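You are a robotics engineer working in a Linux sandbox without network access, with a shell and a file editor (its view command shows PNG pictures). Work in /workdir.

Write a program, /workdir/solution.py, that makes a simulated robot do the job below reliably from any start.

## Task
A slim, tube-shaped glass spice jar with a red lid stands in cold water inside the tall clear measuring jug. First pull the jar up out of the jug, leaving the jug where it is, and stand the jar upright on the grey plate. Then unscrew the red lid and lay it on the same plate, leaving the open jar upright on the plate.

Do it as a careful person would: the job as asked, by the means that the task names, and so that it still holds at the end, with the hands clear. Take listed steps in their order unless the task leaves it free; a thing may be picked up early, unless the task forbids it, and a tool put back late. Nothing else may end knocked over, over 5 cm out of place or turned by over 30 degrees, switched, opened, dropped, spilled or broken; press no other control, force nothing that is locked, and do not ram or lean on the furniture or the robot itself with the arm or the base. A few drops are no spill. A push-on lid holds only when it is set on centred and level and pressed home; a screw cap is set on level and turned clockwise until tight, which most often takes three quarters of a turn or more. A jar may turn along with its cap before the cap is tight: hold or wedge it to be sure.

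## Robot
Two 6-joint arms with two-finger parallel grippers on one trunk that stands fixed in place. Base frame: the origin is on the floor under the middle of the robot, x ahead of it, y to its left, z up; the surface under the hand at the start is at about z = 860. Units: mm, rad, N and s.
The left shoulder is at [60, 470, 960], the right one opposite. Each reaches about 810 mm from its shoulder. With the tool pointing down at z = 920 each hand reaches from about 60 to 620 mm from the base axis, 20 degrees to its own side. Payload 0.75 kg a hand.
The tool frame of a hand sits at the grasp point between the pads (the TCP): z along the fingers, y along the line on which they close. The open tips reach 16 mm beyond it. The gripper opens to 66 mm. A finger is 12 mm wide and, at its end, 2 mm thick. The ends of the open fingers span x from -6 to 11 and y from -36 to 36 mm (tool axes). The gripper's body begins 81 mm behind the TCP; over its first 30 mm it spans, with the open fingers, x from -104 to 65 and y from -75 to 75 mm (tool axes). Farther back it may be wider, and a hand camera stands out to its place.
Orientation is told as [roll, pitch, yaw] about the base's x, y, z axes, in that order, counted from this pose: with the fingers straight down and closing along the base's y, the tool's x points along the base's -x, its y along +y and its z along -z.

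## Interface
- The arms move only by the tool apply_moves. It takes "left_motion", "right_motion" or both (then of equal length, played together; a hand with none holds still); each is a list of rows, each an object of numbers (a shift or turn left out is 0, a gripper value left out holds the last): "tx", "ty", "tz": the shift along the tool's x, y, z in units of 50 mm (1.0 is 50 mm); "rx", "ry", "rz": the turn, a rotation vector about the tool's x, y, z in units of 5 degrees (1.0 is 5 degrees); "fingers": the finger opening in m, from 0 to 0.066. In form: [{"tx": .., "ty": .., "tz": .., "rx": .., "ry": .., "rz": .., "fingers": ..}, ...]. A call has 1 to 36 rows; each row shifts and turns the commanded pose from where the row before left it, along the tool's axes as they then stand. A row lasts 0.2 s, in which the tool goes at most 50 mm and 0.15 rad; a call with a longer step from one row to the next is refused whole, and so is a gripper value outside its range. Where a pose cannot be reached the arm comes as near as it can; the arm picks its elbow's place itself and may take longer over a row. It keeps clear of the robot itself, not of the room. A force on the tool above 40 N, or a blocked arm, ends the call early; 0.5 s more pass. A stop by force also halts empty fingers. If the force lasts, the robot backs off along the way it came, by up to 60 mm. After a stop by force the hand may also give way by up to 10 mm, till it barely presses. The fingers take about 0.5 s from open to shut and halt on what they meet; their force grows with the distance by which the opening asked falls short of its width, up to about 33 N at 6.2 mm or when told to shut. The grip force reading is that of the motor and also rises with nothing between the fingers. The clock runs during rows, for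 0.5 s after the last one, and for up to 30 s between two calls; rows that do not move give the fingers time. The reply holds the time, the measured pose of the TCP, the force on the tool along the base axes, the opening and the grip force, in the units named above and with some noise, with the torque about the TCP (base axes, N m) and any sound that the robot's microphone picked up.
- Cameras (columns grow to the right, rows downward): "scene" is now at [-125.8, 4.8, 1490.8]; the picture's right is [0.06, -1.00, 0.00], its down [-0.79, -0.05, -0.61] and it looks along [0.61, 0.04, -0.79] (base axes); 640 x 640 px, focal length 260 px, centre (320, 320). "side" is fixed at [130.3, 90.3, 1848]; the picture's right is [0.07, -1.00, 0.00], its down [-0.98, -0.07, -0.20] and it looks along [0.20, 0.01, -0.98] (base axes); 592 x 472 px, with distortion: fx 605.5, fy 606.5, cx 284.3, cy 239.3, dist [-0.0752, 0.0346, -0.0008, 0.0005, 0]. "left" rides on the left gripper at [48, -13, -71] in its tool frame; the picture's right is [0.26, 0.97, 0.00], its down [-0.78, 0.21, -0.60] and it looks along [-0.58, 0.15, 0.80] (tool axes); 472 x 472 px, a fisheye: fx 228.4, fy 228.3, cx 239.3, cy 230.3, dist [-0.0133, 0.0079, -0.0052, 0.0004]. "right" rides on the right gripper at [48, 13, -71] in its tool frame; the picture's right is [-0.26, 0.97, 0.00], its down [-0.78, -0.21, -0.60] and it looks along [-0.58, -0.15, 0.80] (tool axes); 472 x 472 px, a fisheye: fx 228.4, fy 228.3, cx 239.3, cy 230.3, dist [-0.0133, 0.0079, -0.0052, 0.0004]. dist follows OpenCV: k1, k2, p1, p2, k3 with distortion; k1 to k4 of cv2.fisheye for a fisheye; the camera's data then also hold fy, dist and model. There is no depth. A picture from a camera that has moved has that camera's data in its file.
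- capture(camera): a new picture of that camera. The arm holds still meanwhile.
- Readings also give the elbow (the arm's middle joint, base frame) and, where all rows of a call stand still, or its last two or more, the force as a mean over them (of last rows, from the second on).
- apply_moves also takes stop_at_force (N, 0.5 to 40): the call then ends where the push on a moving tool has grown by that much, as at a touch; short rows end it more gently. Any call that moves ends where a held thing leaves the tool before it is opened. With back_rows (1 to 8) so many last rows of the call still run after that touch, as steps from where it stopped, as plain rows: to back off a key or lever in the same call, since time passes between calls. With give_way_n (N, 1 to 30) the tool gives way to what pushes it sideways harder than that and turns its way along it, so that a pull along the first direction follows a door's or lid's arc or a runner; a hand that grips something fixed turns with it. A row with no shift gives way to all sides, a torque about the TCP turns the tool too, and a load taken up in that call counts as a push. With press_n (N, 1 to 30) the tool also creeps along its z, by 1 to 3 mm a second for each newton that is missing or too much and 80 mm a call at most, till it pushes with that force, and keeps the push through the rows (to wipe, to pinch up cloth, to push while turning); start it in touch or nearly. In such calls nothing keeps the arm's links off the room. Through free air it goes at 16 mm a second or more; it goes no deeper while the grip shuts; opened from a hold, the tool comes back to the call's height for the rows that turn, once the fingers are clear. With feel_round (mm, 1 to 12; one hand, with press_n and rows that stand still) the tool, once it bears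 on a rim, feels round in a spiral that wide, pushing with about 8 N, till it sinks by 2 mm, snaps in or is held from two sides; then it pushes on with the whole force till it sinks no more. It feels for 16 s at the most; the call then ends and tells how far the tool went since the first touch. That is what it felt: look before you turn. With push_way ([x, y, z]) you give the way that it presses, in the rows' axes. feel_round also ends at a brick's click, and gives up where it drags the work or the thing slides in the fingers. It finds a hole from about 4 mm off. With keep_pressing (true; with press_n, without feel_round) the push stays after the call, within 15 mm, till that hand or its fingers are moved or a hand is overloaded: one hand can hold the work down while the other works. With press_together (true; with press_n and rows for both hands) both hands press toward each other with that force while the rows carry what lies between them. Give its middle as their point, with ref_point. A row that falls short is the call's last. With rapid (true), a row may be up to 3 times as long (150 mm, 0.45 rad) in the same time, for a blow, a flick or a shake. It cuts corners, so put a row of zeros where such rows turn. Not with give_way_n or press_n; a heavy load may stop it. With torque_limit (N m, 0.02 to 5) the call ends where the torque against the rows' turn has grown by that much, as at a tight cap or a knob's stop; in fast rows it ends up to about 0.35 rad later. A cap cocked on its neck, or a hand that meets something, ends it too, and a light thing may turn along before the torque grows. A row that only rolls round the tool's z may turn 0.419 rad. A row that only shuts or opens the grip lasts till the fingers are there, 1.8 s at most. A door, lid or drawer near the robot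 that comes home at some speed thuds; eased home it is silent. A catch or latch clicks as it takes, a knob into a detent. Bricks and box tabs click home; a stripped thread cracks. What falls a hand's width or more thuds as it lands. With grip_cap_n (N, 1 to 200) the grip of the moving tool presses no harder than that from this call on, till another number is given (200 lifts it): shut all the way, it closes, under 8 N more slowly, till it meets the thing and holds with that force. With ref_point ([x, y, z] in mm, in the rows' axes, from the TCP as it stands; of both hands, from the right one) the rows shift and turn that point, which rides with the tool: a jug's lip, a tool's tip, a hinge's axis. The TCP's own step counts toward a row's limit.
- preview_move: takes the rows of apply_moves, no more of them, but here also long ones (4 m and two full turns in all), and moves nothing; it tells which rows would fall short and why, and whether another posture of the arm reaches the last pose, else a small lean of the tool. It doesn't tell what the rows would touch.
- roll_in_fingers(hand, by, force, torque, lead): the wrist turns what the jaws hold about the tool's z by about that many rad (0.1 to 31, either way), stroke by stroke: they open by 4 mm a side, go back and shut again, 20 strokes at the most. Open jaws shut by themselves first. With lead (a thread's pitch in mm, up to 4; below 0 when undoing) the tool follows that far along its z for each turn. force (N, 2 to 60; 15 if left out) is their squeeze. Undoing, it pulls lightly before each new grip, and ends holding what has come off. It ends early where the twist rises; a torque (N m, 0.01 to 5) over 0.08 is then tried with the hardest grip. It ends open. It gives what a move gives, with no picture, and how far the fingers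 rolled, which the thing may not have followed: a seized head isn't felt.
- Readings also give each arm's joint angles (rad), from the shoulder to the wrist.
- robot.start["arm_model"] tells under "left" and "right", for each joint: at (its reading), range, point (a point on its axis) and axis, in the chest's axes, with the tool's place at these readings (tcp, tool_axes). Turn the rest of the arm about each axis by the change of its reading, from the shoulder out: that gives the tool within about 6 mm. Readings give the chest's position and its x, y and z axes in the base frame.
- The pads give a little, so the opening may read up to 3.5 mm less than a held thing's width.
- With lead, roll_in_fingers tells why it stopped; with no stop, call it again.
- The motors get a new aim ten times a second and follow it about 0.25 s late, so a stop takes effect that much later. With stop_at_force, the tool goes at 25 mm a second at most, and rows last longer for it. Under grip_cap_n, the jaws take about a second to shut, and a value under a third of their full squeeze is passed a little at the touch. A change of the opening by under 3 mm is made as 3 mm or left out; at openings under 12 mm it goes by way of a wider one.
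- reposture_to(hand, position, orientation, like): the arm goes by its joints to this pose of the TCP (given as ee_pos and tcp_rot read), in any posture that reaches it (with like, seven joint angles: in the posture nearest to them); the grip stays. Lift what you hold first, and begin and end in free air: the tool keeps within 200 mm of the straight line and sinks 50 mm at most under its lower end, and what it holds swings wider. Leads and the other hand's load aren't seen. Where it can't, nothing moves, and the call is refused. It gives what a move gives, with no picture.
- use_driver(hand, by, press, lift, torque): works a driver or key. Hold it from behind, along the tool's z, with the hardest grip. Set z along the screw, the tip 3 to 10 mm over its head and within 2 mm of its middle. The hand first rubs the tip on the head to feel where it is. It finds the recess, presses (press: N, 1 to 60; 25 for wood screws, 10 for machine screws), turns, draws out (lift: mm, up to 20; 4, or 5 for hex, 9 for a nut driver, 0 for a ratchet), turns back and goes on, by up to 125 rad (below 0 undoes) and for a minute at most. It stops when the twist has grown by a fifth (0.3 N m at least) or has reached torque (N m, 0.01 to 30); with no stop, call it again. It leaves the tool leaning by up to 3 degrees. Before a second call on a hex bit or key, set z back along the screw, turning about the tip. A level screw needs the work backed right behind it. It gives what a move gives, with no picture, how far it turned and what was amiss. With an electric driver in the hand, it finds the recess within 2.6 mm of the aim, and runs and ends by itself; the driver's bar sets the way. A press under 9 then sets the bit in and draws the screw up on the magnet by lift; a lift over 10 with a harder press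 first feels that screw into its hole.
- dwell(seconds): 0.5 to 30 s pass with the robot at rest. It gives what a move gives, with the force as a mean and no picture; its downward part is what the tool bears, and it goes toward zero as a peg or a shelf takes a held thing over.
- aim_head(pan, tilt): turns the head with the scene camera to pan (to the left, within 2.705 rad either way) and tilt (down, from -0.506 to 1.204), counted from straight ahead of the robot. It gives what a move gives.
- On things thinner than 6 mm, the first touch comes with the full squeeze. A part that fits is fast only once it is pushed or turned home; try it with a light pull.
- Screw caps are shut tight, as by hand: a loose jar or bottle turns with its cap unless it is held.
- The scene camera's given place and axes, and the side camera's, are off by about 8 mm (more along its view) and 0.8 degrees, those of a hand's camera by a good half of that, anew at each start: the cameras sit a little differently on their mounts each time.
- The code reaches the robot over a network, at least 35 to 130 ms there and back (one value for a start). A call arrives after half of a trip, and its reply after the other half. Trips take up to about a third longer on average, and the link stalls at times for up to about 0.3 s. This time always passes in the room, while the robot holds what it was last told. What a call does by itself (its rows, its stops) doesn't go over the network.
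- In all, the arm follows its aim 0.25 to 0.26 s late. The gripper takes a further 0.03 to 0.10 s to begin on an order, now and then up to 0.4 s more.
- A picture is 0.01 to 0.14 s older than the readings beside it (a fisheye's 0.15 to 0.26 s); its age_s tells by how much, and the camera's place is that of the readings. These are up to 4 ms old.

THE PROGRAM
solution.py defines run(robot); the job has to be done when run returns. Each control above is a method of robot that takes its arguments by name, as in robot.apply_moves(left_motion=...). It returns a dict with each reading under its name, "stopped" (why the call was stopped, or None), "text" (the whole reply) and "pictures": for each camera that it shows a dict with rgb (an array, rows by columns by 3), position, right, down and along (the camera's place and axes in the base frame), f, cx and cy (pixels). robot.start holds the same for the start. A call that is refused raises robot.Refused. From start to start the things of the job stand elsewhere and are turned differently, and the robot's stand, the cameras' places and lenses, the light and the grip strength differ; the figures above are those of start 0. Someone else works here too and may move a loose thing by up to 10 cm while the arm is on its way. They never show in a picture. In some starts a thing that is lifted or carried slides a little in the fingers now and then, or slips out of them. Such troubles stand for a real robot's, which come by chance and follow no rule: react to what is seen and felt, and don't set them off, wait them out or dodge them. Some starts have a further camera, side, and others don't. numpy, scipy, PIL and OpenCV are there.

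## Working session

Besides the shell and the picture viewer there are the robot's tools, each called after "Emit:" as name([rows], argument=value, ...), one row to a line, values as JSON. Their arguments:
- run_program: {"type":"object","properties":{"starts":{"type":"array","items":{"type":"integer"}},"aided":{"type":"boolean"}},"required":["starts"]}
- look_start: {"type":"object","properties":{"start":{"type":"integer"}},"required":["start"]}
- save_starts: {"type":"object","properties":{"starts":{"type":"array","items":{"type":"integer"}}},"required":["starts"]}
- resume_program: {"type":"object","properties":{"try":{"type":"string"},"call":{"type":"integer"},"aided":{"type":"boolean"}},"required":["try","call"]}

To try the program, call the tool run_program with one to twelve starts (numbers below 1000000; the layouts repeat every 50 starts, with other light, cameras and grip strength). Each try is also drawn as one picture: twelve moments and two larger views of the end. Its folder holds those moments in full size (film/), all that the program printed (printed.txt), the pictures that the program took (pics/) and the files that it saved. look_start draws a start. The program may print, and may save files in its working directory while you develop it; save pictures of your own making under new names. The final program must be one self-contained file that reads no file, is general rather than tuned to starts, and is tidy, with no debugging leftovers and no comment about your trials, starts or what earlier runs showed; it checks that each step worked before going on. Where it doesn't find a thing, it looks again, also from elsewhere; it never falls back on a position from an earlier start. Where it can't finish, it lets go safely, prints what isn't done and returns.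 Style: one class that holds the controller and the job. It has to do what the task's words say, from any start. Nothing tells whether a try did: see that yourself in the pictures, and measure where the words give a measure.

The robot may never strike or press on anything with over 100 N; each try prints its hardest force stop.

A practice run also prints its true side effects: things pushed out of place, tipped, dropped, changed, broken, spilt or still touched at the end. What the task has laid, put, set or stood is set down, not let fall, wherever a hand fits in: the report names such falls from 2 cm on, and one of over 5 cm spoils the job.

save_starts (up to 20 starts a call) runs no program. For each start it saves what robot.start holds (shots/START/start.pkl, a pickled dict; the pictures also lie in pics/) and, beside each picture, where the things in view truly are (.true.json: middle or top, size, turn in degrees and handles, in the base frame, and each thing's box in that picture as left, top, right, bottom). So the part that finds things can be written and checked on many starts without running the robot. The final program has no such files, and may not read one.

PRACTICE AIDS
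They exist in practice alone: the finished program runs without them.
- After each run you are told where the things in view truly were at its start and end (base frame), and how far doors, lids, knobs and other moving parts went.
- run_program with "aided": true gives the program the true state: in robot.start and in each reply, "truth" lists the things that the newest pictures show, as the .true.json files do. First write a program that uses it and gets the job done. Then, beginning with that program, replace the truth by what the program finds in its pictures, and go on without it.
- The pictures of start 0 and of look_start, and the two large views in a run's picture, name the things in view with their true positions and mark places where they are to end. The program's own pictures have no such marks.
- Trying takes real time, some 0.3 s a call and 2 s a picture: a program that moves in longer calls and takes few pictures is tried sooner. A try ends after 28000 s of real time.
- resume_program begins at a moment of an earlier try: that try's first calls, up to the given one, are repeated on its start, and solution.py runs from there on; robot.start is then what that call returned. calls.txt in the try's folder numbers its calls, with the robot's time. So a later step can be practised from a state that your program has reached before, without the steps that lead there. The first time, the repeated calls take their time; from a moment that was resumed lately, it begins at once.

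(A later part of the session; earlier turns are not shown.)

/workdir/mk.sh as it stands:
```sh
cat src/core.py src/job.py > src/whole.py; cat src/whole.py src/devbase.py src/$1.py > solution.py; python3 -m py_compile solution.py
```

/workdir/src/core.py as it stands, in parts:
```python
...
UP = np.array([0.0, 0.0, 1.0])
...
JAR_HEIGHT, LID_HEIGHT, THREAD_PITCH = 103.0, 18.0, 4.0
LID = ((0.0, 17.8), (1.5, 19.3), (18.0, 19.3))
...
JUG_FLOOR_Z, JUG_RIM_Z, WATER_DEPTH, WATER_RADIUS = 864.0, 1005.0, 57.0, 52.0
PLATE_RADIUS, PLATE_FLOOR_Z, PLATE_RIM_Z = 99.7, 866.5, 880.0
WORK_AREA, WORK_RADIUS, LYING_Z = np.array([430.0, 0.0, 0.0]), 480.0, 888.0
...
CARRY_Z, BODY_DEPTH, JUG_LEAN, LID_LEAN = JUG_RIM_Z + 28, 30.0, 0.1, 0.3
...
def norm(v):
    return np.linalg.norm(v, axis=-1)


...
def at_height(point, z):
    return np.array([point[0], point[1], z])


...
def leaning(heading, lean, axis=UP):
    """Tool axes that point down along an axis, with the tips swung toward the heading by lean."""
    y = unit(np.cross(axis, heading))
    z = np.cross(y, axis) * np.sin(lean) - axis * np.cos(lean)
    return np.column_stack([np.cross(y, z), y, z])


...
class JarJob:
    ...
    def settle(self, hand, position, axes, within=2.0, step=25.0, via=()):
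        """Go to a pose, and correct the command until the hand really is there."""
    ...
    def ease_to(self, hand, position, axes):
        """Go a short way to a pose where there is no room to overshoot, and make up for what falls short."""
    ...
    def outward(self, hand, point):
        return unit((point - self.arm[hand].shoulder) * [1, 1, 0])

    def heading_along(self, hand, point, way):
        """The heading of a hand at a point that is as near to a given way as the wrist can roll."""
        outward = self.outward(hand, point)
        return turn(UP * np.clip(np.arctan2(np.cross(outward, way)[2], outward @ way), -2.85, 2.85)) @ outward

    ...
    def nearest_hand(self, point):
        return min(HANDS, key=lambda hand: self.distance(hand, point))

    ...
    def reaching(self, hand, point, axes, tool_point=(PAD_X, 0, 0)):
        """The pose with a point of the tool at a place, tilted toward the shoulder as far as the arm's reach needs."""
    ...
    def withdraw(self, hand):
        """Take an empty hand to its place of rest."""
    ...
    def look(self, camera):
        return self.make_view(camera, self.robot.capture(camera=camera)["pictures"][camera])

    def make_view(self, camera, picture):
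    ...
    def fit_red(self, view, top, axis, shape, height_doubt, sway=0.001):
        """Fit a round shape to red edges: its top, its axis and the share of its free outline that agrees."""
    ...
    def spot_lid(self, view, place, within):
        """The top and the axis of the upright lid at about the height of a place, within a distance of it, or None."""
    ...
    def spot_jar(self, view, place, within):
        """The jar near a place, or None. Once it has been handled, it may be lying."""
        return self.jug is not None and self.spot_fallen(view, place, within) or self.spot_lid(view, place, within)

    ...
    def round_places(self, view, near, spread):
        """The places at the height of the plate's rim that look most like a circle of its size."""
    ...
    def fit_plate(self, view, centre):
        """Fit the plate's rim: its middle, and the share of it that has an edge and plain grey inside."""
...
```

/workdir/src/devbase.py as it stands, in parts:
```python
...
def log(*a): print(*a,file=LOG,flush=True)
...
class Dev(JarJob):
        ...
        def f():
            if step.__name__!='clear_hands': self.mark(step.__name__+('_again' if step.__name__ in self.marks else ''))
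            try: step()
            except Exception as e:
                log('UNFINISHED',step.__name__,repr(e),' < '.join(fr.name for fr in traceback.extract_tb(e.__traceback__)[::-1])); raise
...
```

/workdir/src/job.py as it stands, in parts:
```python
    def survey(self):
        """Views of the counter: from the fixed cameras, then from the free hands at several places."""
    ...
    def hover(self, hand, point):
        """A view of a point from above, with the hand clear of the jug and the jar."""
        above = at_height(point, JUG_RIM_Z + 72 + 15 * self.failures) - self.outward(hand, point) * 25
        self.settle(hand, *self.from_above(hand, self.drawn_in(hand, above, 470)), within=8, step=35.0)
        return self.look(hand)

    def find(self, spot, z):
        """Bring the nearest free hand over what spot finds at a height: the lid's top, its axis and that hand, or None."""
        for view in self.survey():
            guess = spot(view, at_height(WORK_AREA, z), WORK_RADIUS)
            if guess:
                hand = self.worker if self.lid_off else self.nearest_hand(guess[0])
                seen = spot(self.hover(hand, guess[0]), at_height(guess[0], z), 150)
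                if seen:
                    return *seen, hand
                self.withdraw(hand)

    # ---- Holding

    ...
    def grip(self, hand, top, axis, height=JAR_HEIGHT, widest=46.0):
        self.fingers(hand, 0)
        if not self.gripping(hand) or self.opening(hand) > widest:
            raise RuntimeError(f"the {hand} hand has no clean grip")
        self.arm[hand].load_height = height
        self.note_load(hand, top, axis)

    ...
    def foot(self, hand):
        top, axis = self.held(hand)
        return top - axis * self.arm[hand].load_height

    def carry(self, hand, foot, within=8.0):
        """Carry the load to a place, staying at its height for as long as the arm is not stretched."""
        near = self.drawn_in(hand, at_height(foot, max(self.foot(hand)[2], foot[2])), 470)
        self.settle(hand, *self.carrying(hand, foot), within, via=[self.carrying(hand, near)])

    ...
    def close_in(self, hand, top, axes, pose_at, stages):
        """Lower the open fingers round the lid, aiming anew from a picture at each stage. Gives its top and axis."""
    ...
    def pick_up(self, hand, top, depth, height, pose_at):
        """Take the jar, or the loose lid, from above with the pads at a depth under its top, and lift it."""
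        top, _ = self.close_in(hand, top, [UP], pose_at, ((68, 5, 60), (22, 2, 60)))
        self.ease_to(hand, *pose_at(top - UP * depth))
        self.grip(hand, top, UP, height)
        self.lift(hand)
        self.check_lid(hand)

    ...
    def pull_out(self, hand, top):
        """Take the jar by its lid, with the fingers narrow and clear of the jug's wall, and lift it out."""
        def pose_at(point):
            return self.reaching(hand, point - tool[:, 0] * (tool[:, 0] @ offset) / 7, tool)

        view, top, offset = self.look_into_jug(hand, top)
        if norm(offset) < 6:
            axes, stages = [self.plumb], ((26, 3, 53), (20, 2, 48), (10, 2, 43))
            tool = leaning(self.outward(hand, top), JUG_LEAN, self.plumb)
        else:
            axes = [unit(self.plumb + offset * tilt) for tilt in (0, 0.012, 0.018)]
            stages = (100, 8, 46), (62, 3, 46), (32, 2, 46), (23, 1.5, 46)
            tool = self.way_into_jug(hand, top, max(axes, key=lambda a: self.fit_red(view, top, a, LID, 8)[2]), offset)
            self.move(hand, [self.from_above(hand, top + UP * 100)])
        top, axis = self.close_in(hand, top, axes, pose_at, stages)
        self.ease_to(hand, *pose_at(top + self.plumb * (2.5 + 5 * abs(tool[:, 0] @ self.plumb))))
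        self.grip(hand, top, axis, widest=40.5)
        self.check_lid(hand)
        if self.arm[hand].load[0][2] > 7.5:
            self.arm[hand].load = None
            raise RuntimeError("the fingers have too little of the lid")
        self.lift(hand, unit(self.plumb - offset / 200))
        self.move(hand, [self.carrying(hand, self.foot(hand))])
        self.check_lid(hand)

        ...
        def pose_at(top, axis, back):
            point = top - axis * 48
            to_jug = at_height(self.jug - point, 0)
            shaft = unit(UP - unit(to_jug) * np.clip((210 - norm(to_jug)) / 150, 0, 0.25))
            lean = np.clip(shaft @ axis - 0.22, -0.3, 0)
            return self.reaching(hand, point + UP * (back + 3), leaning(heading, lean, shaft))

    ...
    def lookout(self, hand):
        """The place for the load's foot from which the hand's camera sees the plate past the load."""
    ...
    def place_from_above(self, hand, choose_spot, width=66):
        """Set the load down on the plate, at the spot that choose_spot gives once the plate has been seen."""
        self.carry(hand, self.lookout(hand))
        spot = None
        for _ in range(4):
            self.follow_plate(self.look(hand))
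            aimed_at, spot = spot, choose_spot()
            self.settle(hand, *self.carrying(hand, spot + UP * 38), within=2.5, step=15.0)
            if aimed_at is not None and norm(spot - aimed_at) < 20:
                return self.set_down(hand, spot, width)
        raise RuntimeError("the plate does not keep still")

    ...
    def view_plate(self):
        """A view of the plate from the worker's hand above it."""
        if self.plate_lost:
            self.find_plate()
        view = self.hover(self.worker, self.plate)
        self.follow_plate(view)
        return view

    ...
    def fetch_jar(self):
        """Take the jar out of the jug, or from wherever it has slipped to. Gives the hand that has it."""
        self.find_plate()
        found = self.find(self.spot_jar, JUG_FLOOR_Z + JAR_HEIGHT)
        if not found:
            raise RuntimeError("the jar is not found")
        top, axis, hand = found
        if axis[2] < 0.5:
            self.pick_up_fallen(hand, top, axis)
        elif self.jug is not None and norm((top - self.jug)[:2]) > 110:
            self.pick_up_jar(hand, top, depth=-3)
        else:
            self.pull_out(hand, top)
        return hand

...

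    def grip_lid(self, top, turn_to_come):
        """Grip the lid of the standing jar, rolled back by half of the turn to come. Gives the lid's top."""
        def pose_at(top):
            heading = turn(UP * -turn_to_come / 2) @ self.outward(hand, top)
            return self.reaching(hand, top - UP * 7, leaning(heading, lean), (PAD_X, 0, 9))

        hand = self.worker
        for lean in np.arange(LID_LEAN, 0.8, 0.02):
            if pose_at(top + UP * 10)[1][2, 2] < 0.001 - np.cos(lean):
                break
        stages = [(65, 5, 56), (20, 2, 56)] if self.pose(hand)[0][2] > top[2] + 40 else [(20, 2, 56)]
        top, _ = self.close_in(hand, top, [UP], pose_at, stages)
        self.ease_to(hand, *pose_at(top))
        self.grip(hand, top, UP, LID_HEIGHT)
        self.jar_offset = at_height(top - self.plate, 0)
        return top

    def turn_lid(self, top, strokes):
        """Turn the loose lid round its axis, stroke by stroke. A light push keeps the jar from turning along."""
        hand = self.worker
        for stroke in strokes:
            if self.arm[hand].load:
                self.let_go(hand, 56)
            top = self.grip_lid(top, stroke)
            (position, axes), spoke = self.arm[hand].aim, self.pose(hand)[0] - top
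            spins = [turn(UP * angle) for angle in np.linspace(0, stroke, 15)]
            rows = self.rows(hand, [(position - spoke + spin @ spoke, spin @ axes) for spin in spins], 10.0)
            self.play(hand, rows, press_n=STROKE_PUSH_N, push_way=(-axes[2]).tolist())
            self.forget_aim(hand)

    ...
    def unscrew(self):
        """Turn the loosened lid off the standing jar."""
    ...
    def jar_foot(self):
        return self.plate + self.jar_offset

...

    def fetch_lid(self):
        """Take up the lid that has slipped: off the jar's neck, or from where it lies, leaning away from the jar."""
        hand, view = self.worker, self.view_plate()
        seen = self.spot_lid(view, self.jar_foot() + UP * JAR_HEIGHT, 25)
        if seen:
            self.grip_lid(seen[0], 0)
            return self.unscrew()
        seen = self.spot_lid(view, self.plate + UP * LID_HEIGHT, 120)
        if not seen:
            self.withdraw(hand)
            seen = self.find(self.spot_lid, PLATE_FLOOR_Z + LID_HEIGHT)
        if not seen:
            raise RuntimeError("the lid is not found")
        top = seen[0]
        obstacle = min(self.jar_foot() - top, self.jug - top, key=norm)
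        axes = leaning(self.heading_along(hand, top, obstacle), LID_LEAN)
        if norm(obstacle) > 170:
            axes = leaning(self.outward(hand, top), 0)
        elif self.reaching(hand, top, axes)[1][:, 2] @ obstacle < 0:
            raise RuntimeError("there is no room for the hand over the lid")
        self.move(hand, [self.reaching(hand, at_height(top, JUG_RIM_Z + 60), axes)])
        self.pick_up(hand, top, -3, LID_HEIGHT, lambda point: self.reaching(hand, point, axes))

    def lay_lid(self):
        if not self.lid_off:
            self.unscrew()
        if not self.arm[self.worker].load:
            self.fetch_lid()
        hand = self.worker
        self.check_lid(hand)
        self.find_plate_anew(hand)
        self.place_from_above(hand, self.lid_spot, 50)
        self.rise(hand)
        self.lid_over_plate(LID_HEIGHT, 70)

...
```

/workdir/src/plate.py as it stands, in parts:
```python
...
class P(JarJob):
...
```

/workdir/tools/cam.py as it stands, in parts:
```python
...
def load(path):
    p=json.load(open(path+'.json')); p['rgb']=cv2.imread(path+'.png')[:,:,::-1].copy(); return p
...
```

```bash
cd /workdir && grep -A22 "MARK lay_lid call" runs/063_*/log.txt | cut -c1-200; grep -A8 "MARK lay_lid call" runs/064_*/log.txt | cut -c1-200; python3 - <<'E'
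import glob,cv2,numpy as np,re
def pic(d,i):
    fs=[f for f in sorted(glob.glob(d+'/pics/*.png')) if not f.split('/')[-1].startswith('000')]
    return fs
d=glob.glob('runs/063_*')[0]; fs=pic(d,0); print(len(fs),fs[-14:])
ims=[cv2.resize(cv2.imread(f),(472,472)) for f in fs[-4:]]
d=glob.glob('runs/064_*')[0]; fs=pic(d,0)
ims+=[cv2.resize(cv2.imread(f),(472,472)) for f in fs[-9:-5]]
cv2.imwrite('out/m.png',np.vstack([np.hstack(ims[:4]),np.hstack(ims[4:8])]))
E
```

```text
== MARK lay_lid call 196 t 318.1
   settle r [ 421.  -163.7 1077. ] [  2.1   2.8 -16.5] [ 0.9  2.4 -0.2] lead [-3.  -5.1 16.7]
  look #9 right rel 53 lid [ 479 -125  969] t25 y-120 | jar [ 476 -128  916] t0 y-173
     plate right [ 450.7 -138.2  865.7] [0.71, 0.05, 0.0, 0.09] true [460.0, -139.0, 870.0]
     red right [ 477.8 -125.9  969.2] [0. 0.] -> [ 479.3 -123.3  970.6] [19.5 13.5] 1.00
     red right [ 477.8 -125.9  969.2] [0. 0.] -> [ 477. -125.  969.] [0. 0.] 0.60
   settle r [ 477.6 -124.5 1036.7] [-2.5 -3.3 -5.9] [0.  1.7 2. ] lead [-0.5 -3.6 20.6]
  look #10 right rel 53 lid [ 479 -125  969] t25 y-120 | jar [ 476 -128  916] t0 y-173
     red right [ 478.9 -127.4  969.4] [0. 0.] -> [ 476.6 -127.8  972.9] [0. 0.] 0.53
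UNFINISHED lay_lid RuntimeError('the lid is not where it was') close_in < grip_lid < fetch_lid < lay_lid < f
   rise right 334.1 [ 477.9 -123.5 1037.3] z [ 13.1  10.9 -54.7] F [-1.5, -1.7, 1.5] T [0.2, -0.09, -0.03] op 56.0 0.1 rel 53 lid [ 479 -125  969] t25 y-120 | jar [ 476 -128  916] t0 y-173
== MARK lay_lid_again call 209 t 340.1
   settle r [ 420.9 -163.6 1092.2] [1.9 0.5 2.7] lead [-2.5 -4.1 17.9]
  look #11 right rel 53 lid [ 479 -125  969] t25 y-120 | jar [ 476 -128  916] t0 y-173
     plate right [ 450.1 -138.3  864.4] [0.76, 0.0, 0.0, 0.0] true [460.0, -139.0, 870.0]
     red right [ 475.2 -124.4  967.5] [0. 0.] -> [ 477.2 -123.9  972.3] [20.7 14.8] 1.00
     red right [ 472.5 -127.9  973.5] [0. 0.] -> [ 477.1 -123.9  972.4] [20.7 14.9] 1.00
     red right [ 475.2 -124.4  967.5] [0. 0.] -> [ 476.5 -124.8  967.5] [0. 0.] 0.60
   settle r [ 477.1 -124.3 1035.1] [-3.9  0.2 -4.9] [ 0.6 -0.9  2.9] lead [ 0.8 -3.4 19.9]
  look #12 right rel 53 lid [ 479 -125  969] t25 y-120 | jar [ 476 -128  916] t0 y-173
     red right [ 480.  -126.6  968.9] [0. 0.] -> [ 477.4 -127.5  972.4] [0. 0.] 0.60
   settle r [ 478.  -127.   995.1] [-1.9  0.1  0.1] lead [ 2.7 -3.5 19.8]
  look #13 right rel 53 lid [ 479 -125  969] t25 y-120 | jar [ 476 -128  916] t0 y-173
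== MARK lay_lid call 195 t 309.7
   settle r [ 366.6 -108.9 1077. ] [  1.8   0.8 -11.3] [ 0.   3.1 -1.3] lead [-1.9 -3.9 12.6]
  look #9 right rel 143 lid [453 -12 879] t168 y-9 | jar [413 -42 916] t0 y-152
     plate right [409.4 -58.3 864.1] [0.82, 0.18, 0.0, 0.12] true [401.0, -50.0, 870.0]
   rise right 315.3 [ 366.6 -105.8 1075.7] z [  0.3   0.1 -57.3] F [2.8, 3.3, 5.4] T [0.05, 0.04, 0.03] op 66.0 0.0 rel 143 lid [453 -12 879] t168 y-9 | jar [413 -42 916] t0 y-152
  look #10 scene rel 143 lid [453 -12 879] t168 y-9 | jar [413 -42 916] t0 y-152
     red scene [450.2  -6.2 885.7] [0. 0.] -> [457.1  -9.2 880.3] [23.7 -0.6] 0.65
  look #11 side rel 143 lid [453 -12 879] t168 y-9 | jar [413 -42 916] t0 y-152
     red side [446.4 -12.7 885.3] [0. 0.] -> [441.3 -12.  881.8] [-7.4 -5.1] 1.00
18 ['runs/063_start120214/pics/187_right.png', 'runs/063_start120214/pics/190_right.png', 'runs/063_start120214/pics/193_right.png', 'runs/063_start120214/pics/203_right.png', 'runs/063_start120214/pics/212_right.png', 'runs/063_start120214/pics/237_right.png', 'runs/063_start120214/pics/241_right.png', 'runs/063_start120214/pics/250_right.png', 'runs/063_start120214/pics/254_right.png', 'runs/063_start120214/pics/257_right.png', 'runs/063_start120214/pics/265_right.png', 'runs/063_start120214/pics/270_right.png', 'runs/063_start120214/pics/278_right.png', 'runs/063_start120214/pics/281_right.png']
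```

View /workdir/out/m.png

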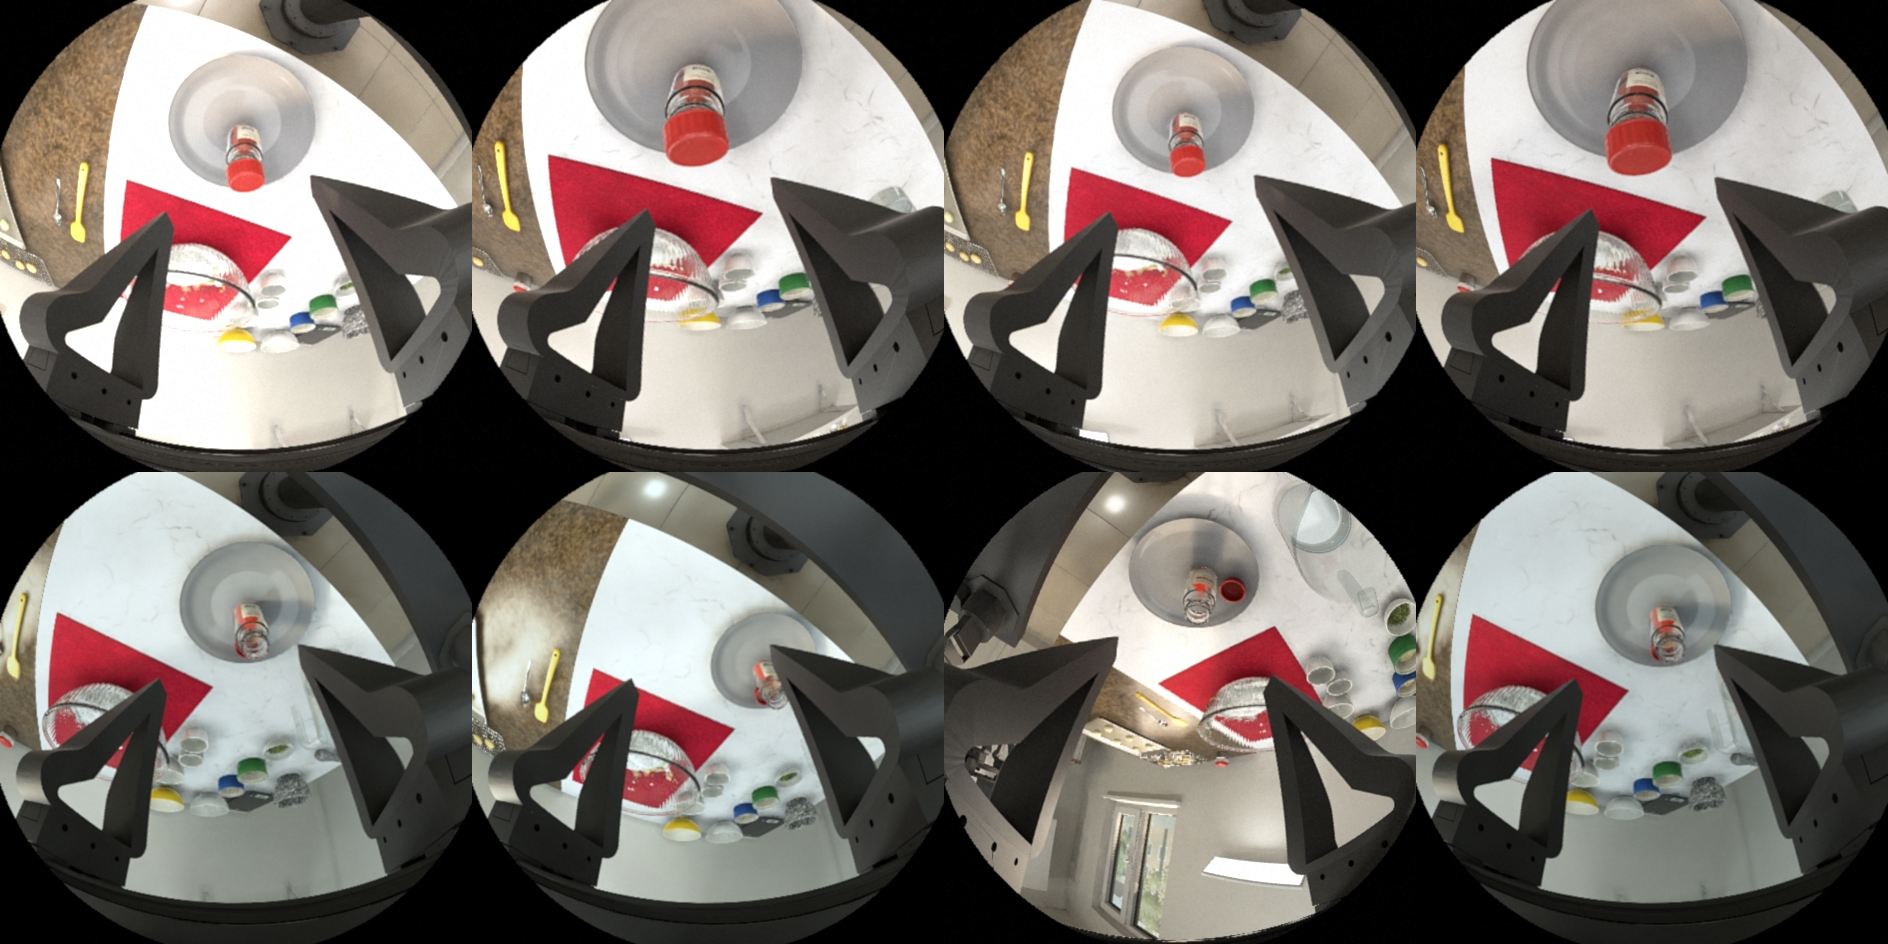

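```bash
cd /workdir && cat > tools/t_aside.py <<'E'
import sys,glob,re,pickle,cv2,json,numpy as np
sys.path.insert(0,'src'); from whole import *
from types import SimpleNamespace as NS
from multiprocessing import Pool
np.set_printoptions(suppress=True,precision=1,linewidth=220)
def one(d):
    L=open(d+'/log.txt').read().split('\n'); rec=pickle.load(open(d+'/log.pkl','rb'))
    fs=[f for f in sorted(glob.glob(d+'/pics/*.png')) if not f.split('/')[-1].startswith('000')]
    M=pickle.load(open(d+'/marks.pkl','rb'))
    if 'lay_lid' not in M or len(fs)!=len(rec): return ''
    s=pickle.loads(M['lay_lid']); i=[k for k,r in enumerate(rec) if r['tag']=='lay_lid'][0]
    r=rec[i]; j=JarJob.__new__(JarJob); j.state=r['state']; j.arm={h:NS(**a) for h,a in pickle.loads(r['arm']).items()}
    p=json.load(open(fs[i][:-4]+'.json')); p['rgb']=cv2.imread(fs[i])[...,::-1]
    if 'f' not in p: p['f']=p['fx']
    v=j.make_view(r['camera'],p)
    fits=[j.fit_plate(v,c) for c in j.round_places(v,s['plate'],140)]; c,sh=max(fits,key=lambda f:f[1])
    return f"{d} {c-UP*13.5-s['plate']} {sh:.2f} {sorted(round(float(f[1]),2) for f in fits)[:-1]} foot {j.foot(r['camera'])-s['plate']}"
if __name__=='__main__':
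    ds=[d for n in sys.argv[1:] for d in sorted(glob.glob(f'runs/{n}_start*'))]
    with Pool(6) as P: print('\n'.join(P.map(one,ds)))
E
python3 tools/t_aside.py 054 055
```

```text
runs/054_start110000 [-18.6   2.   -6.2] 0.81 [0.0, 0.13, 0.2] foot [-40.4  -9.1 136.3]
runs/054_start110101 [-5.   1.2 -0.6] 0.72 [0.0, 0.0, 0.17] foot [-25.4 -20.7 140.2]
runs/054_start110203 [-0.9 -4.3  2.3] 0.68 [0.0, 0.2, 0.27] foot [-33.9 -31.  125.6]
runs/054_start110304 [-3.8  4.3 -4.2] 0.71 [0.0, 0.0, 0.19] foot [-33.2 -17.  137.1]

runs/054_start110506 [-5.9  0.4 -0.1] 0.77 [0.0, 0.0, 0.02] foot [-39.2 -10.8 121.3]
runs/054_start110607 [-2.   2.2 -2.1] 0.61 [0.0, 0.02, 0.03] foot [-33.2 -30.7 120.9]
runs/054_start110708 [ 0.7  4.3 -1.1] 0.79 [0.0, 0.0, 0.2] foot [-20.6 -26.7 134.6]
runs/054_start110809 [-0.3  0.8  9.7] 0.64 [0.09, 0.12, 0.13] foot [-26.7 -32.1 145. ]
runs/054_start110910 [ 1.5 -0.5  1.1] 0.82 [0.0, 0.0, 0.17] foot [-18.5 -31.5 125. ]
runs/054_start111011 [-0.5 -2.3  0.8] 0.75 [0.0, 0.0, 0.19] foot [-39.3 -30.4 128.6]
runs/054_start111139 [-0.7  9.  -3.9] 0.72 [0.0, 0.0, 0.17] foot [-17.  -15.9 139.6]
runs/055_start110405 [0.1 0.4 0.7] 0.75 [0.0, 0.21, 0.21] foot [-32.4 -21.  137.8]
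runs/055_start120012 [-1.3  7.1 -2.9] 0.71 [0.0, 0.0, 0.13] foot [-31.9 -32.  124.2]
runs/055_start120113 [2.1 0.6 1.3] 0.71 [0.0, 0.0, 0.0] foot [-38.7 -17.4 136.4]
runs/055_start120214 [4.3 0.5 2.3] 0.77 [0.0, 0.03, 0.06] foot [-23.2 -30.  130.2]
runs/055_start120315 [ 7.4 -1.2  4.3] 0.80 [0.0, 0.06, 0.06] foot [-25.7 -32.  136.2]
runs/055_start120416 [-3.7  5.  -3.2] 0.71 [0.0, 0.03, 0.11] foot [-25.8 -26.4 125. ]
runs/055_start120518 [ 2.7 -1.6  4.2] 0.73 [0.0, 0.07, 0.09] foot [-38.7 -36.  145. ]
runs/055_start120619 [ 6.4 -3.1  3.8] 0.78 [0.0, 0.07, 0.2] foot [-32.  -39.2 138.8]
runs/055_start120720 [2.3 2.1 0.3] 0.73 [0.0, 0.0, 0.17] foot [-21.8 -29.8 127.4]
runs/055_start120822 [-6.7  3.4  4.9] 0.67 [0.0, 0.04, 0.08] foot [-35.8 -30.7 118.7]
runs/055_start120923 [-3.6  3.9 -2.3] 0.79 [0.0, 0.09, 0.13] foot [-27.2 -21.2 132.8]
runs/055_start121028 [ 3.6 -6.6  2.2] 0.64 [0.05, 0.06, 0.08] foot [-25.6  23.6 140.8]
```

```bash
cd /workdir && python3 - <<'E'
s=open('src/job.py').read()
def rep(a,b):
    global s
    assert s.count(a)==1,(s.count(a),a)
    s=s.replace(a,b)
a=s.index('    def find(self'); b=s.index('    # ---- Holding')
s=s[:a]+'''    def find_jar(self):
        """Bring the nearest hand over the jar. Gives that hand, the jar's top and its axis."""
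        z = JUG_FLOOR_Z + JAR_HEIGHT
        for view in self.survey():
            guess = self.spot_jar(view, at_height(WORK_AREA, z), WORK_RADIUS)
            if guess:
                hand = self.nearest_hand(guess[0])
                seen = self.spot_jar(self.hover(hand, guess[0]), at_height(guess[0], z), 150)
                if seen:
                    return hand, *seen
                self.withdraw(hand)
        raise RuntimeError("the jar is not found")

    def way_to_lid(self, top):
        """The tool's axes for taking the lying lid: leaning away from the jar or the jug, if one of them is near."""
        hand, obstacle = self.worker, min(self.jar_foot() - top, self.jug - top, key=norm)
        if norm(obstacle) > 170:
            return leaning(self.outward(hand, top), 0)
        axes = leaning(self.heading_along(hand, top, obstacle), LID_LEAN)
        if self.reaching(hand, top, axes)[1][:2, 2] @ obstacle[:2] < 0:
            raise RuntimeError("there is no room for the hand over the lid")
        return axes

    def find_lid(self):
        """Bring the worker over the lying lid. Gives the lid's top and the tool's axes for taking it."""
        hand = self.worker
        self.withdraw(hand)
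        for view in self.survey():
            guess = self.spot_lid(view, at_height(WORK_AREA, PLATE_FLOOR_Z + LID_HEIGHT), WORK_RADIUS)
            if guess:
                axes = self.way_to_lid(guess[0])
                self.settle(hand, *self.reaching(hand, at_height(guess[0], JUG_RIM_Z + 45), axes), within=8)
                seen = self.spot_lid(self.look(hand), guess[0], 100)
                if seen:
                    return seen[0], axes
                self.withdraw(hand)
        raise RuntimeError("the lid is not found")

'''+s[b:]
rep('''        found = self.find(self.spot_jar, JUG_FLOOR_Z + JAR_HEIGHT)
        if not found:
            raise RuntimeError("the jar is not found")
        top, axis, hand = found
''','''        hand, top, axis = self.find_jar()
''')
a=s.index('    def fetch_lid(self'); b=s.index('    def lay_lid(')
s=s[:a]+'''    def fetch_lid(self):
        """Take up the lid that has slipped: off the jar's neck, where it may sit askew, or from where it lies."""
        hand, view = self.worker, self.view_plate()
        seen = self.spot_lid(view, self.jar_foot() + UP * JAR_HEIGHT, 25)
        if seen:
            self.grip_lid(*self.fit_red(view, *seen, LID, 4, sway=0.4)[:2], 0)
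            self.unscrew()
        else:
            top, axes = self.find_lid()
            self.pick_up(hand, top, -3, LID_HEIGHT, lambda point: self.reaching(hand, point, axes))

'''+s[b:]
rep('def grip_lid(self, top, turn_to_come):','def grip_lid(self, top, axis, turn_to_come):')
rep('''        top, _ = self.close_in(hand, top, [UP], pose_at, stages)
        self.ease_to(hand, *pose_at(top))
        self.grip(hand, top, UP, LID_HEIGHT)''','''        top, _ = self.close_in(hand, top, [axis], pose_at, stages)
        self.ease_to(hand, *pose_at(top))
        self.grip(hand, top, UP, LID_HEIGHT)''')
rep('self.grip_lid(top, stroke)','self.grip_lid(top, UP, stroke)')
rep('''        self.carry(hand, self.lookout(hand))
        spot = None
''','''        if not self.lid_off or norm((self.foot(hand) - choose_spot())[:2]) > 45:
            self.carry(hand, self.lookout(hand))
        spot = None
''')
open('src/job.py','w').write(s)
E
sh mk.sh exp21; grep -n "def close_in" -A18 src/job.py
```

```text
150:    def close_in(self, hand, top, axes, pose_at, stages):
151-        """Lower the open fingers round the lid, aiming anew from a picture at each stage. Gives its top and axis."""
152-        across = pose_at(top)[1][:, 1]
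153-        way = unit(axes[0] - across * (axes[0] @ across))
154-        for height, within, width in stages:
155-            for _ in range(3):
156-                self.settle(hand, *pose_at(top + way * height), within, 20.0 if height > 60 else 10.0)
157-                if abs(self.opening(hand) - width) > 3:
158-                    self.fingers(hand, width)
159-                expected, seen = top, self.see_lid(self.look(hand), [(top, axis) for axis in axes])
160-                if seen is None:
161-                    raise RuntimeError("the lid is not where it was")
162-                top = seen[0]
163-                if norm(top - expected) < max(7, height / 5):
164-                    break
165-        return seen
166-
167-    def pick_up(self, hand, top, depth, height, pose_at):
168-        """Take the jar, or the loose lid, from above with the pads at a depth under its top, and lift it."""
```

```bash
cd /workdir && python3 - <<'E'
s=open('src/job.py').read()
def rep(a,b):
    global s
    assert s.count(a)==1,(s.count(a),a)
    s=s.replace(a,b)
rep('def grip_lid(self, top, axis, turn_to_come):','def grip_lid(self, top, axes, turn_to_come):')
rep('self.close_in(hand, top, [axis], pose_at, stages)','self.close_in(hand, top, axes, pose_at, stages)')
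rep('self.grip_lid(top, UP, stroke)','self.grip_lid(top, [UP], stroke)')
rep('''            self.grip_lid(*self.fit_red(view, *seen, LID, 4, sway=0.4)[:2], 0)
''','''            top, axis, _ = self.fit_red(view, *seen, LID, 4, sway=0.4)
            self.grip_lid(top, [UP, axis], 0)
''')
open('src/job.py','w').write(s)
E
sh mk.sh exp21;  echo "{5:'along',28:'neck2',13:'neck2',14:'neck2',16:'aside',18:'aside',19:'lookout',20:'aside',22:'neck2',15:'neck'}" > out/mode.txt
```

```text
(no output)
```

Emit:
resume_program(try="055_start120113", call=111, aided=true)

```text
start 120113: the program ran to its end; ended at 365 s after 124 calls; force stops 0; side effects: none; picture: runs/065_start120113/film.png
truly, at the start (base frame, mm): saffron jar middle [461.0, 150.0, 914.0], turned -90.0 degrees; side plate middle [457.0, -247.0, 870.0], turned 143.0 degrees; lid middle [461.0, 150.0, 958.0], turned -90.0 degrees; measuring jug middle [476.0, 150.0, 932.0], turned 0.0 degrees
truly, at the end (base frame, mm): saffron jar middle [471.0, -240.0, 916.0], turned 174.0 degrees; side plate middle [457.0, -249.0, 870.0], turned 145.0 degrees; lid middle [413.0, -274.0, 875.0], turned -126.0 degrees; measuring jug middle [476.0, 150.0, 932.0], turned 0.0 degrees
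truly, parts that move: linen drawer slides from 0 (shut) to 340 (open) mm: 0 at the start, 0 to 0 on the way, 0 at the end; utensil drawer slides from 0 (shut) to 340 (open) mm: 0 at the start, 0 to 0 on the way, 0 at the end
Trouble in unscrew: test: lid dropped
```

Emit:
resume_program(try="055_start120214", call=114, aided=true)

```text
start 120214: the program ran to its end; ended at 384 s after 133 calls; force stops 0; side effects: none; picture: runs/066_start120214/film.png
truly, at the start (base frame, mm): saffron jar middle [490.0, 260.0, 914.0], turned -90.0 degrees; side plate middle [460.0, -139.0, 870.0], turned 96.0 degrees; lid middle [490.0, 260.0, 958.0], turned -90.0 degrees; measuring jug middle [505.0, 260.0, 932.0], turned 0.0 degrees
truly, at the end (base frame, mm): saffron jar middle [474.0, -140.0, 916.0], turned -172.0 degrees; side plate middle [455.0, -148.0, 870.0], turned 92.0 degrees; measuring jug middle [505.0, 260.0, 932.0], turned 0.0 degrees; lid middle [422.0, -188.0, 875.0], turned -133.0 degrees
truly, parts that move: utensil drawer slides from 0 (shut) to 340 (open) mm: 0 at the start, 0 to 0 on the way, 0 at the end; linen drawer slides from 0 (shut) to 340 (open) mm: 0 at the start, 0 to 0 on the way, 0 at the end
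Trouble in unscrew: test: lid dropped
```

Emit:
resume_program(try="055_start120822", call=116, aided=true)

```text
start 120822: the program ran to its end; ended at 361 s after 117 calls; force stops 0; side effects: none; picture: runs/067_start120822/film.png
truly, at the start (base frame, mm): saffron jar middle [410.0, 150.0, 914.0], turned -90.0 degrees; side plate middle [401.0, -50.0, 870.0], turned -74.0 degrees; lid middle [410.0, 150.0, 958.0], turned -90.0 degrees; measuring jug middle [425.0, 150.0, 932.0], turned 0.0 degrees; dish of chopped pistachios middle [650.0, 250.0, 875.0], turned -90.0 degrees; utensil drawer middle [513.0, 110.0, 742.0], slid to 0.0 (shut 0.0, open 340.0)
truly, at the end (base frame, mm): saffron jar middle [414.0, -42.0, 916.0], turned -151.0 degrees; side plate middle [401.0, -50.0, 870.0], turned -74.0 degrees; measuring jug middle [425.0, 150.0, 932.0], turned 0.0 degrees; pestle middle [600.0, 450.0, 879.0], turned -82.0 degrees
truly, parts that move: utensil drawer slides from 0 (shut) to 340 (open) mm: 0 at the start, 0 to 0 on the way, 0 at the end
Trouble in unscrew: test: lid dropped
Trouble in lay_lid: there is no room for the hand over the lid
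Trouble in lay_lid: there is no room for the hand over the lid
Trouble in lay_lid: there is no room for the hand over the lid
Trouble in lay_lid: there is no room for the hand over the lid
```

Emit:
resume_program(try="055_start110405", call=112, aided=true)

```text
start 110405: the program ran to its end; ended at 386 s after 146 calls; force stops 0; side effects: none; picture: runs/068_start110405/film.png
truly, at the start (base frame, mm): saffron jar middle [408.0, 100.0, 914.0], turned -90.0 degrees; side plate middle [427.0, -252.0, 870.0], turned 147.0 degrees; lid middle [408.0, 100.0, 958.0], turned -90.0 degrees; measuring jug middle [423.0, 100.0, 932.0], turned 0.0 degrees; utensil drawer middle [513.0, 60.0, 742.0], slid to 0.0 (shut 0.0, open 340.0)
truly, at the end (base frame, mm): saffron jar middle [449.0, -241.0, 916.0], turned -179.0 degrees; side plate middle [427.0, -252.0, 870.0], turned 148.0 degrees; lid middle [395.0, -272.0, 875.0], turned 171.0 degrees; measuring jug middle [423.0, 100.0, 932.0], turned 0.0 degrees; pestle middle [598.0, 400.0, 879.0], turned -82.0 degrees
truly, parts that move: utensil drawer slides from 0 (shut) to 340 (open) mm: 0 at the start, 0 to 0 on the way, 0 at the end; linen drawer slides from 0 (shut) to 340 (open) mm: 0 at the start, 0 to 0 on the way, 0 at the end
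Trouble in unscrew: the jar comes along with its lid
```

Emit:
resume_program(try="055_start121028", call=90, aided=true)

```text
start 121028: the program ran to its end; ended at 312 s after 119 calls; force stops 0; side effects: none; picture: runs/069_start121028/film.png
truly, at the start (base frame, mm): saffron jar middle [440.0, 255.0, 914.0], turned -90.0 degrees; side plate middle [404.0, 40.0, 870.0], turned -11.0 degrees; lid middle [440.0, 255.0, 958.0], turned -90.0 degrees; measuring jug middle [455.0, 255.0, 932.0], turned 0.0 degrees; dish of chopped pistachios middle [650.0, 300.0, 875.0], turned -90.0 degrees; pestle middle [630.0, 555.0, 879.0], turned -82.0 degrees; utensil drawer middle [513.0, 160.0, 742.0], slid to 0.0 (shut 0.0, open 340.0)
truly, at the end (base frame, mm): saffron jar middle [410.0, 24.0, 916.0], turned -76.0 degrees; side plate middle [404.0, 40.0, 870.0], turned -10.0 degrees; measuring jug middle [455.0, 255.0, 932.0], turned 0.0 degrees; lid middle [432.0, -22.0, 880.0], turned 89.0 degrees
truly, parts that move: utensil drawer slides from 0 (shut) to 340 (open) mm: 0 at the start, 0 to 0 on the way, 0 at the end
Trouble in unscrew: test: lid dropped
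Trouble in lay_lid: there is no room for the hand over the lid
Trouble in lay_lid: there is no room for the hand over the lid
Trouble in lay_lid: there is no room for the hand over the lid
Trouble in lay_lid: there is no room for the hand over the lid
```

Emit:
resume_program(try="055_start120416", call=117, aided=true)

```text
start 120416: the program ran to its end; ended at 385 s after 130 calls; force stops 0; side effects: none; picture: runs/070_start120416/film.png
truly, at the start (base frame, mm): saffron jar middle [390.0, 134.0, 914.0], turned -90.0 degrees; side plate middle [373.0, -119.0, 870.0], turned 8.0 degrees; lid middle [390.0, 134.0, 958.0], turned -90.0 degrees; measuring jug middle [405.0, 134.0, 932.0], turned 0.0 degrees; dish of chopped pistachios middle [600.0, 300.0, 875.0], turned -90.0 degrees; utensil drawer middle [463.0, 160.0, 742.0], slid to 0.0 (shut 0.0, open 340.0); pestle middle [580.0, 434.0, 879.0], turned -82.0 degrees; pinch bowl middle [663.0, 89.0, 881.0], turned -90.0 degrees; ramekin of semolina middle [720.0, 310.0, 883.0], turned -90.0 degrees; fluted ramekin middle [737.0, 120.0, 879.0], turned -90.0 degrees
truly, at the end (base frame, mm): saffron jar middle [390.0, -111.0, 916.0], turned -147.0 degrees; side plate middle [374.0, -118.0, 870.0], turned 8.0 degrees; measuring jug middle [405.0, 134.0, 932.0], turned 0.0 degrees; lid middle [347.0, -149.0, 875.0], turned -84.0 degrees; pestle middle [580.0, 434.0, 879.0], turned -82.0 degrees; dish of chopped pistachios middle [600.0, 300.0, 875.0], turned -90.0 degrees
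truly, parts that move: utensil drawer slides from 0 (shut) to 340 (open) mm: 0 at the start, 0 to 0 on the way, 0 at the end; linen drawer slides from 0 (shut) to 340 (open) mm: 0 at the start, 0 to 0 on the way, 0 at the end
Trouble in unscrew: test: lid dropped
```

Emit:
resume_program(try="055_start120619", call=112, aided=true)

```text
start 120619: the program ran to its end; ended at 354 s after 130 calls; force stops 0; side effects: none; picture: runs/071_start120619/film.png
truly, at the start (base frame, mm): saffron jar middle [408.0, 150.0, 914.0], turned -90.0 degrees; side plate middle [380.0, -232.0, 870.0], turned -89.0 degrees; lid middle [408.0, 150.0, 958.0], turned -90.0 degrees; measuring jug middle [423.0, 150.0, 932.0], turned 0.0 degrees; dish of chopped pistachios middle [650.0, 250.0, 875.0], turned -90.0 degrees; pestle middle [598.0, 450.0, 879.0], turned -82.0 degrees; utensil drawer middle [513.0, 110.0, 742.0], slid to 0.0 (shut 0.0, open 340.0)
truly, at the end (base frame, mm): saffron jar middle [385.0, -225.0, 916.0], turned -170.0 degrees; side plate middle [377.0, -232.0, 870.0], turned -91.0 degrees; lid middle [343.0, -272.0, 875.0], turned -117.0 degrees; measuring jug middle [423.0, 150.0, 932.0], turned 0.0 degrees; pestle middle [598.0, 450.0, 879.0], turned -82.0 degrees
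truly, parts that move: utensil drawer slides from 0 (shut) to 340 (open) mm: 0 at the start, 0 to 0 on the way, 0 at the end; linen drawer slides from 0 (shut) to 340 (open) mm: 0 at the start, 0 to 0 on the way, 0 at the end
Trouble in lay_lid: test: lid dropped
```

```bash
cd /workdir && for d in runs/06[5-9]_* runs/07[01]_*; do echo == $d; grep -h -A300 "DROP\|comes along" $d/log.txt | grep "DROP\|UNFIN\|ncc\|stroke\|grip \|let go\|drop "  | sed -E 's/z \[.*op/op/' | cut -c1-170; done
```

```text
== runs/065_start120113
== DROP
   drop right 291.5 [ 474.3 -235.3  999.1] op 37.7 33.0 rel 64 lid [ 474 -239  996] t7 y-123 | jar [ 471 -239  916] t0 y173
UNFINISHED unscrew RuntimeError('test: lid dropped') drop < lift_lid < unscrew < f
   grip right 322.4 [ 477.8 -235.8  973.5] op 37.7 32.9 rel 65 lid [ 476 -239  970] t22 y-122 | jar [ 472 -240  916] t1 y173
     UNDER std 0.034 ncc 0.26
   let go right 352.0 [ 418.  -263.8  886.3] op 49.2 0.1 rel 60 lid [ 413 -274  875] t0 y-126 | jar [ 471 -240  916] t0 y174
== runs/066_start120214
== DROP
   drop right 299.4 [ 477.1 -135.1 1005.8] op 37.4 32.9 rel 41 lid [ 477 -131  998] t4 y-126 | jar [ 477 -130  916] t0 y-167
UNFINISHED unscrew RuntimeError('test: lid dropped') drop < lift_lid < unscrew < f
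   grip right 334.4 [ 470.6 -142.7  978. ] op 38.6 32.7 rel 46 lid [ 474 -136  970] t28 y-121 | jar [ 477 -131  916] t1 y-167
     UNDER std 0.028 ncc 0.17
   let go right 368.6 [ 422.  -194.1  885.1] op 49.6 0.0 rel 39 lid [ 425 -185  875] t0 y-132 | jar [ 476 -136  916] t0 y-171
== runs/067_start120822
== DROP
   drop right 297.7 [ 418.5  -37.1 1003.9] op 37.9 33.1 rel 53 lid [419 -39 998] t2 y-98 | jar [414 -42 916] t0 y-151
UNFINISHED unscrew RuntimeError('test: lid dropped') drop < lift_lid < unscrew < f
UNFINISHED lay_lid RuntimeError('there is no room for the hand over the lid') way_to_lid < find_lid < fetch_lid < lay_lid < f
UNFINISHED lay_lid RuntimeError('there is no room for the hand over the lid') way_to_lid < find_lid < fetch_lid < lay_lid < f
UNFINISHED lay_lid RuntimeError('there is no room for the hand over the lid') way_to_lid < find_lid < fetch_lid < lay_lid < f
UNFINISHED lay_lid RuntimeError('there is no room for the hand over the lid') way_to_lid < find_lid < fetch_lid < lay_lid < f
== runs/068_start110405
UNFINISHED unscrew RuntimeError('the jar comes along with its lid') unscrew < f
   grip right 291.9 [ 438.7 -244.5  971.8] op 38.0 33.1 rel 212 lid [ 439 -245  963] t1 y12 | jar [ 438 -244  916] t1 y160
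   let go right 297.3 [ 440.3 -243.1  972.4] op 55.9 0.0 rel 191 lid [ 442 -242  963] t0 y-27 | jar [ 442 -242  916] t0 y142
   grip right 305.5 [ 442.6 -242.1  972.3] op 38.0 33.3 rel 191 lid [ 442 -243  963] t0 y-27 | jar [ 442 -243  916] t1 y142
   let go right 310.2 [ 443.7 -241.4  954.6] op 55.9 0.1 rel 243 lid [ 447 -242  963] t0 y52 | jar [ 447 -242  916] t0 y169
   grip right 319.8 [ 446.7 -241.6  975.9] op 38.0 32.9 rel 243 lid [ 447 -243  963] t1 y52 | jar [ 447 -242  916] t1 y169
   let go right 325.2 [ 449.3 -240.7  975.4] op 55.9 0.0 rel 320 lid [ 448 -241  964] t0 y131 | jar [ 447 -241  916] t0 y171
   grip right 334.9 [ 449.9 -241.1  973.2] op 38.0 33.0 rel 319 lid [ 448 -242  964] t1 y130 | jar [ 447 -242  916] t0 y171
   stroke right 338.5 [ 449.2 -239.2  973.1] op 38.0 32.6 rel 30 lid [ 449 -241  964] t3 y-150 | jar [ 450 -241  916] t1 y-180
     UNDER std 0.026 ncc 0.12
   let go right 372.8 [ 397.5 -269.5  884.7] op 49.9 0.0 rel 350 lid [ 396 -272  875] t0 y171 | jar [ 450 -241  916] t0 y-179
== runs/069_start121028
== DROP
   drop left 249.6 [ 413.3   23.5 1000.5] op 37.8 33.2 rel 43 lid [412  18 994] t3 y-33 | jar [410  24 916] t0 y-76
UNFINISHED unscrew RuntimeError('test: lid dropped') drop < lift_lid < unscrew < f
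UNFINISHED lay_lid RuntimeError('there is no room for the hand over the lid') way_to_lid < find_lid < fetch_lid < lay_lid < f
UNFINISHED lay_lid RuntimeError('there is no room for the hand over the lid') way_to_lid < find_lid < fetch_lid < lay_lid < f
UNFINISHED lay_lid RuntimeError('there is no room for the hand over the lid') way_to_lid < find_lid < fetch_lid < lay_lid < f
UNFINISHED lay_lid RuntimeError('there is no room for the hand over the lid') way_to_lid < find_lid < fetch_lid < lay_lid < f
== runs/070_start120416
== DROP
   drop right 302.9 [ 352.7 -161.3 1018.4] op 37.4 33.2 rel 50 lid [ 350 -158 1014] t4 y-97 | jar [ 389 -113  916] t0 y-147
UNFINISHED unscrew RuntimeError('test: lid dropped') drop < lift_lid < unscrew < f
   grip right 345.1 [ 354.7 -161.   882.9] op 37.7 32.9 rel 54 lid [ 352 -160  878] t5 y-95 | jar [ 389 -110  916] t0 y-149
   let go right 371.6 [ 346.9 -146.5  882.9] op 49.3 0.2 rel 63 lid [ 348 -149  875] t0 y-84 | jar [ 390 -111  916] t0 y-147
== runs/071_start120619
== DROP
   drop right 277.8 [ 347.  -256.4 1020.7] op 37.9 32.8 rel 49 lid [ 348 -258 1014] t8 y-120 | jar [ 389 -225  916] t0 y-169
UNFINISHED lay_lid RuntimeError('test: lid dropped') drop < follow_plate < place_from_above < lay_lid < f
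   grip right 312.8 [ 346.3 -257.7  886. ] op 37.5 32.9 rel 48 lid [ 346 -258  876] t1 y-121 | jar [ 389 -225  916] t0 y-169
   let go right 339.1 [ 348.8 -273.8  886.8] op 50.3 0.1 rel 54 lid [ 345 -270  875] t0 y-117 | jar [ 388 -223  916] t0 y-171
```

```bash
cd /workdir && cp src/core.py src/core_v12.py && cp src/job.py src/job_v12.py && sh mk.sh full
```

```text
(no output)
```

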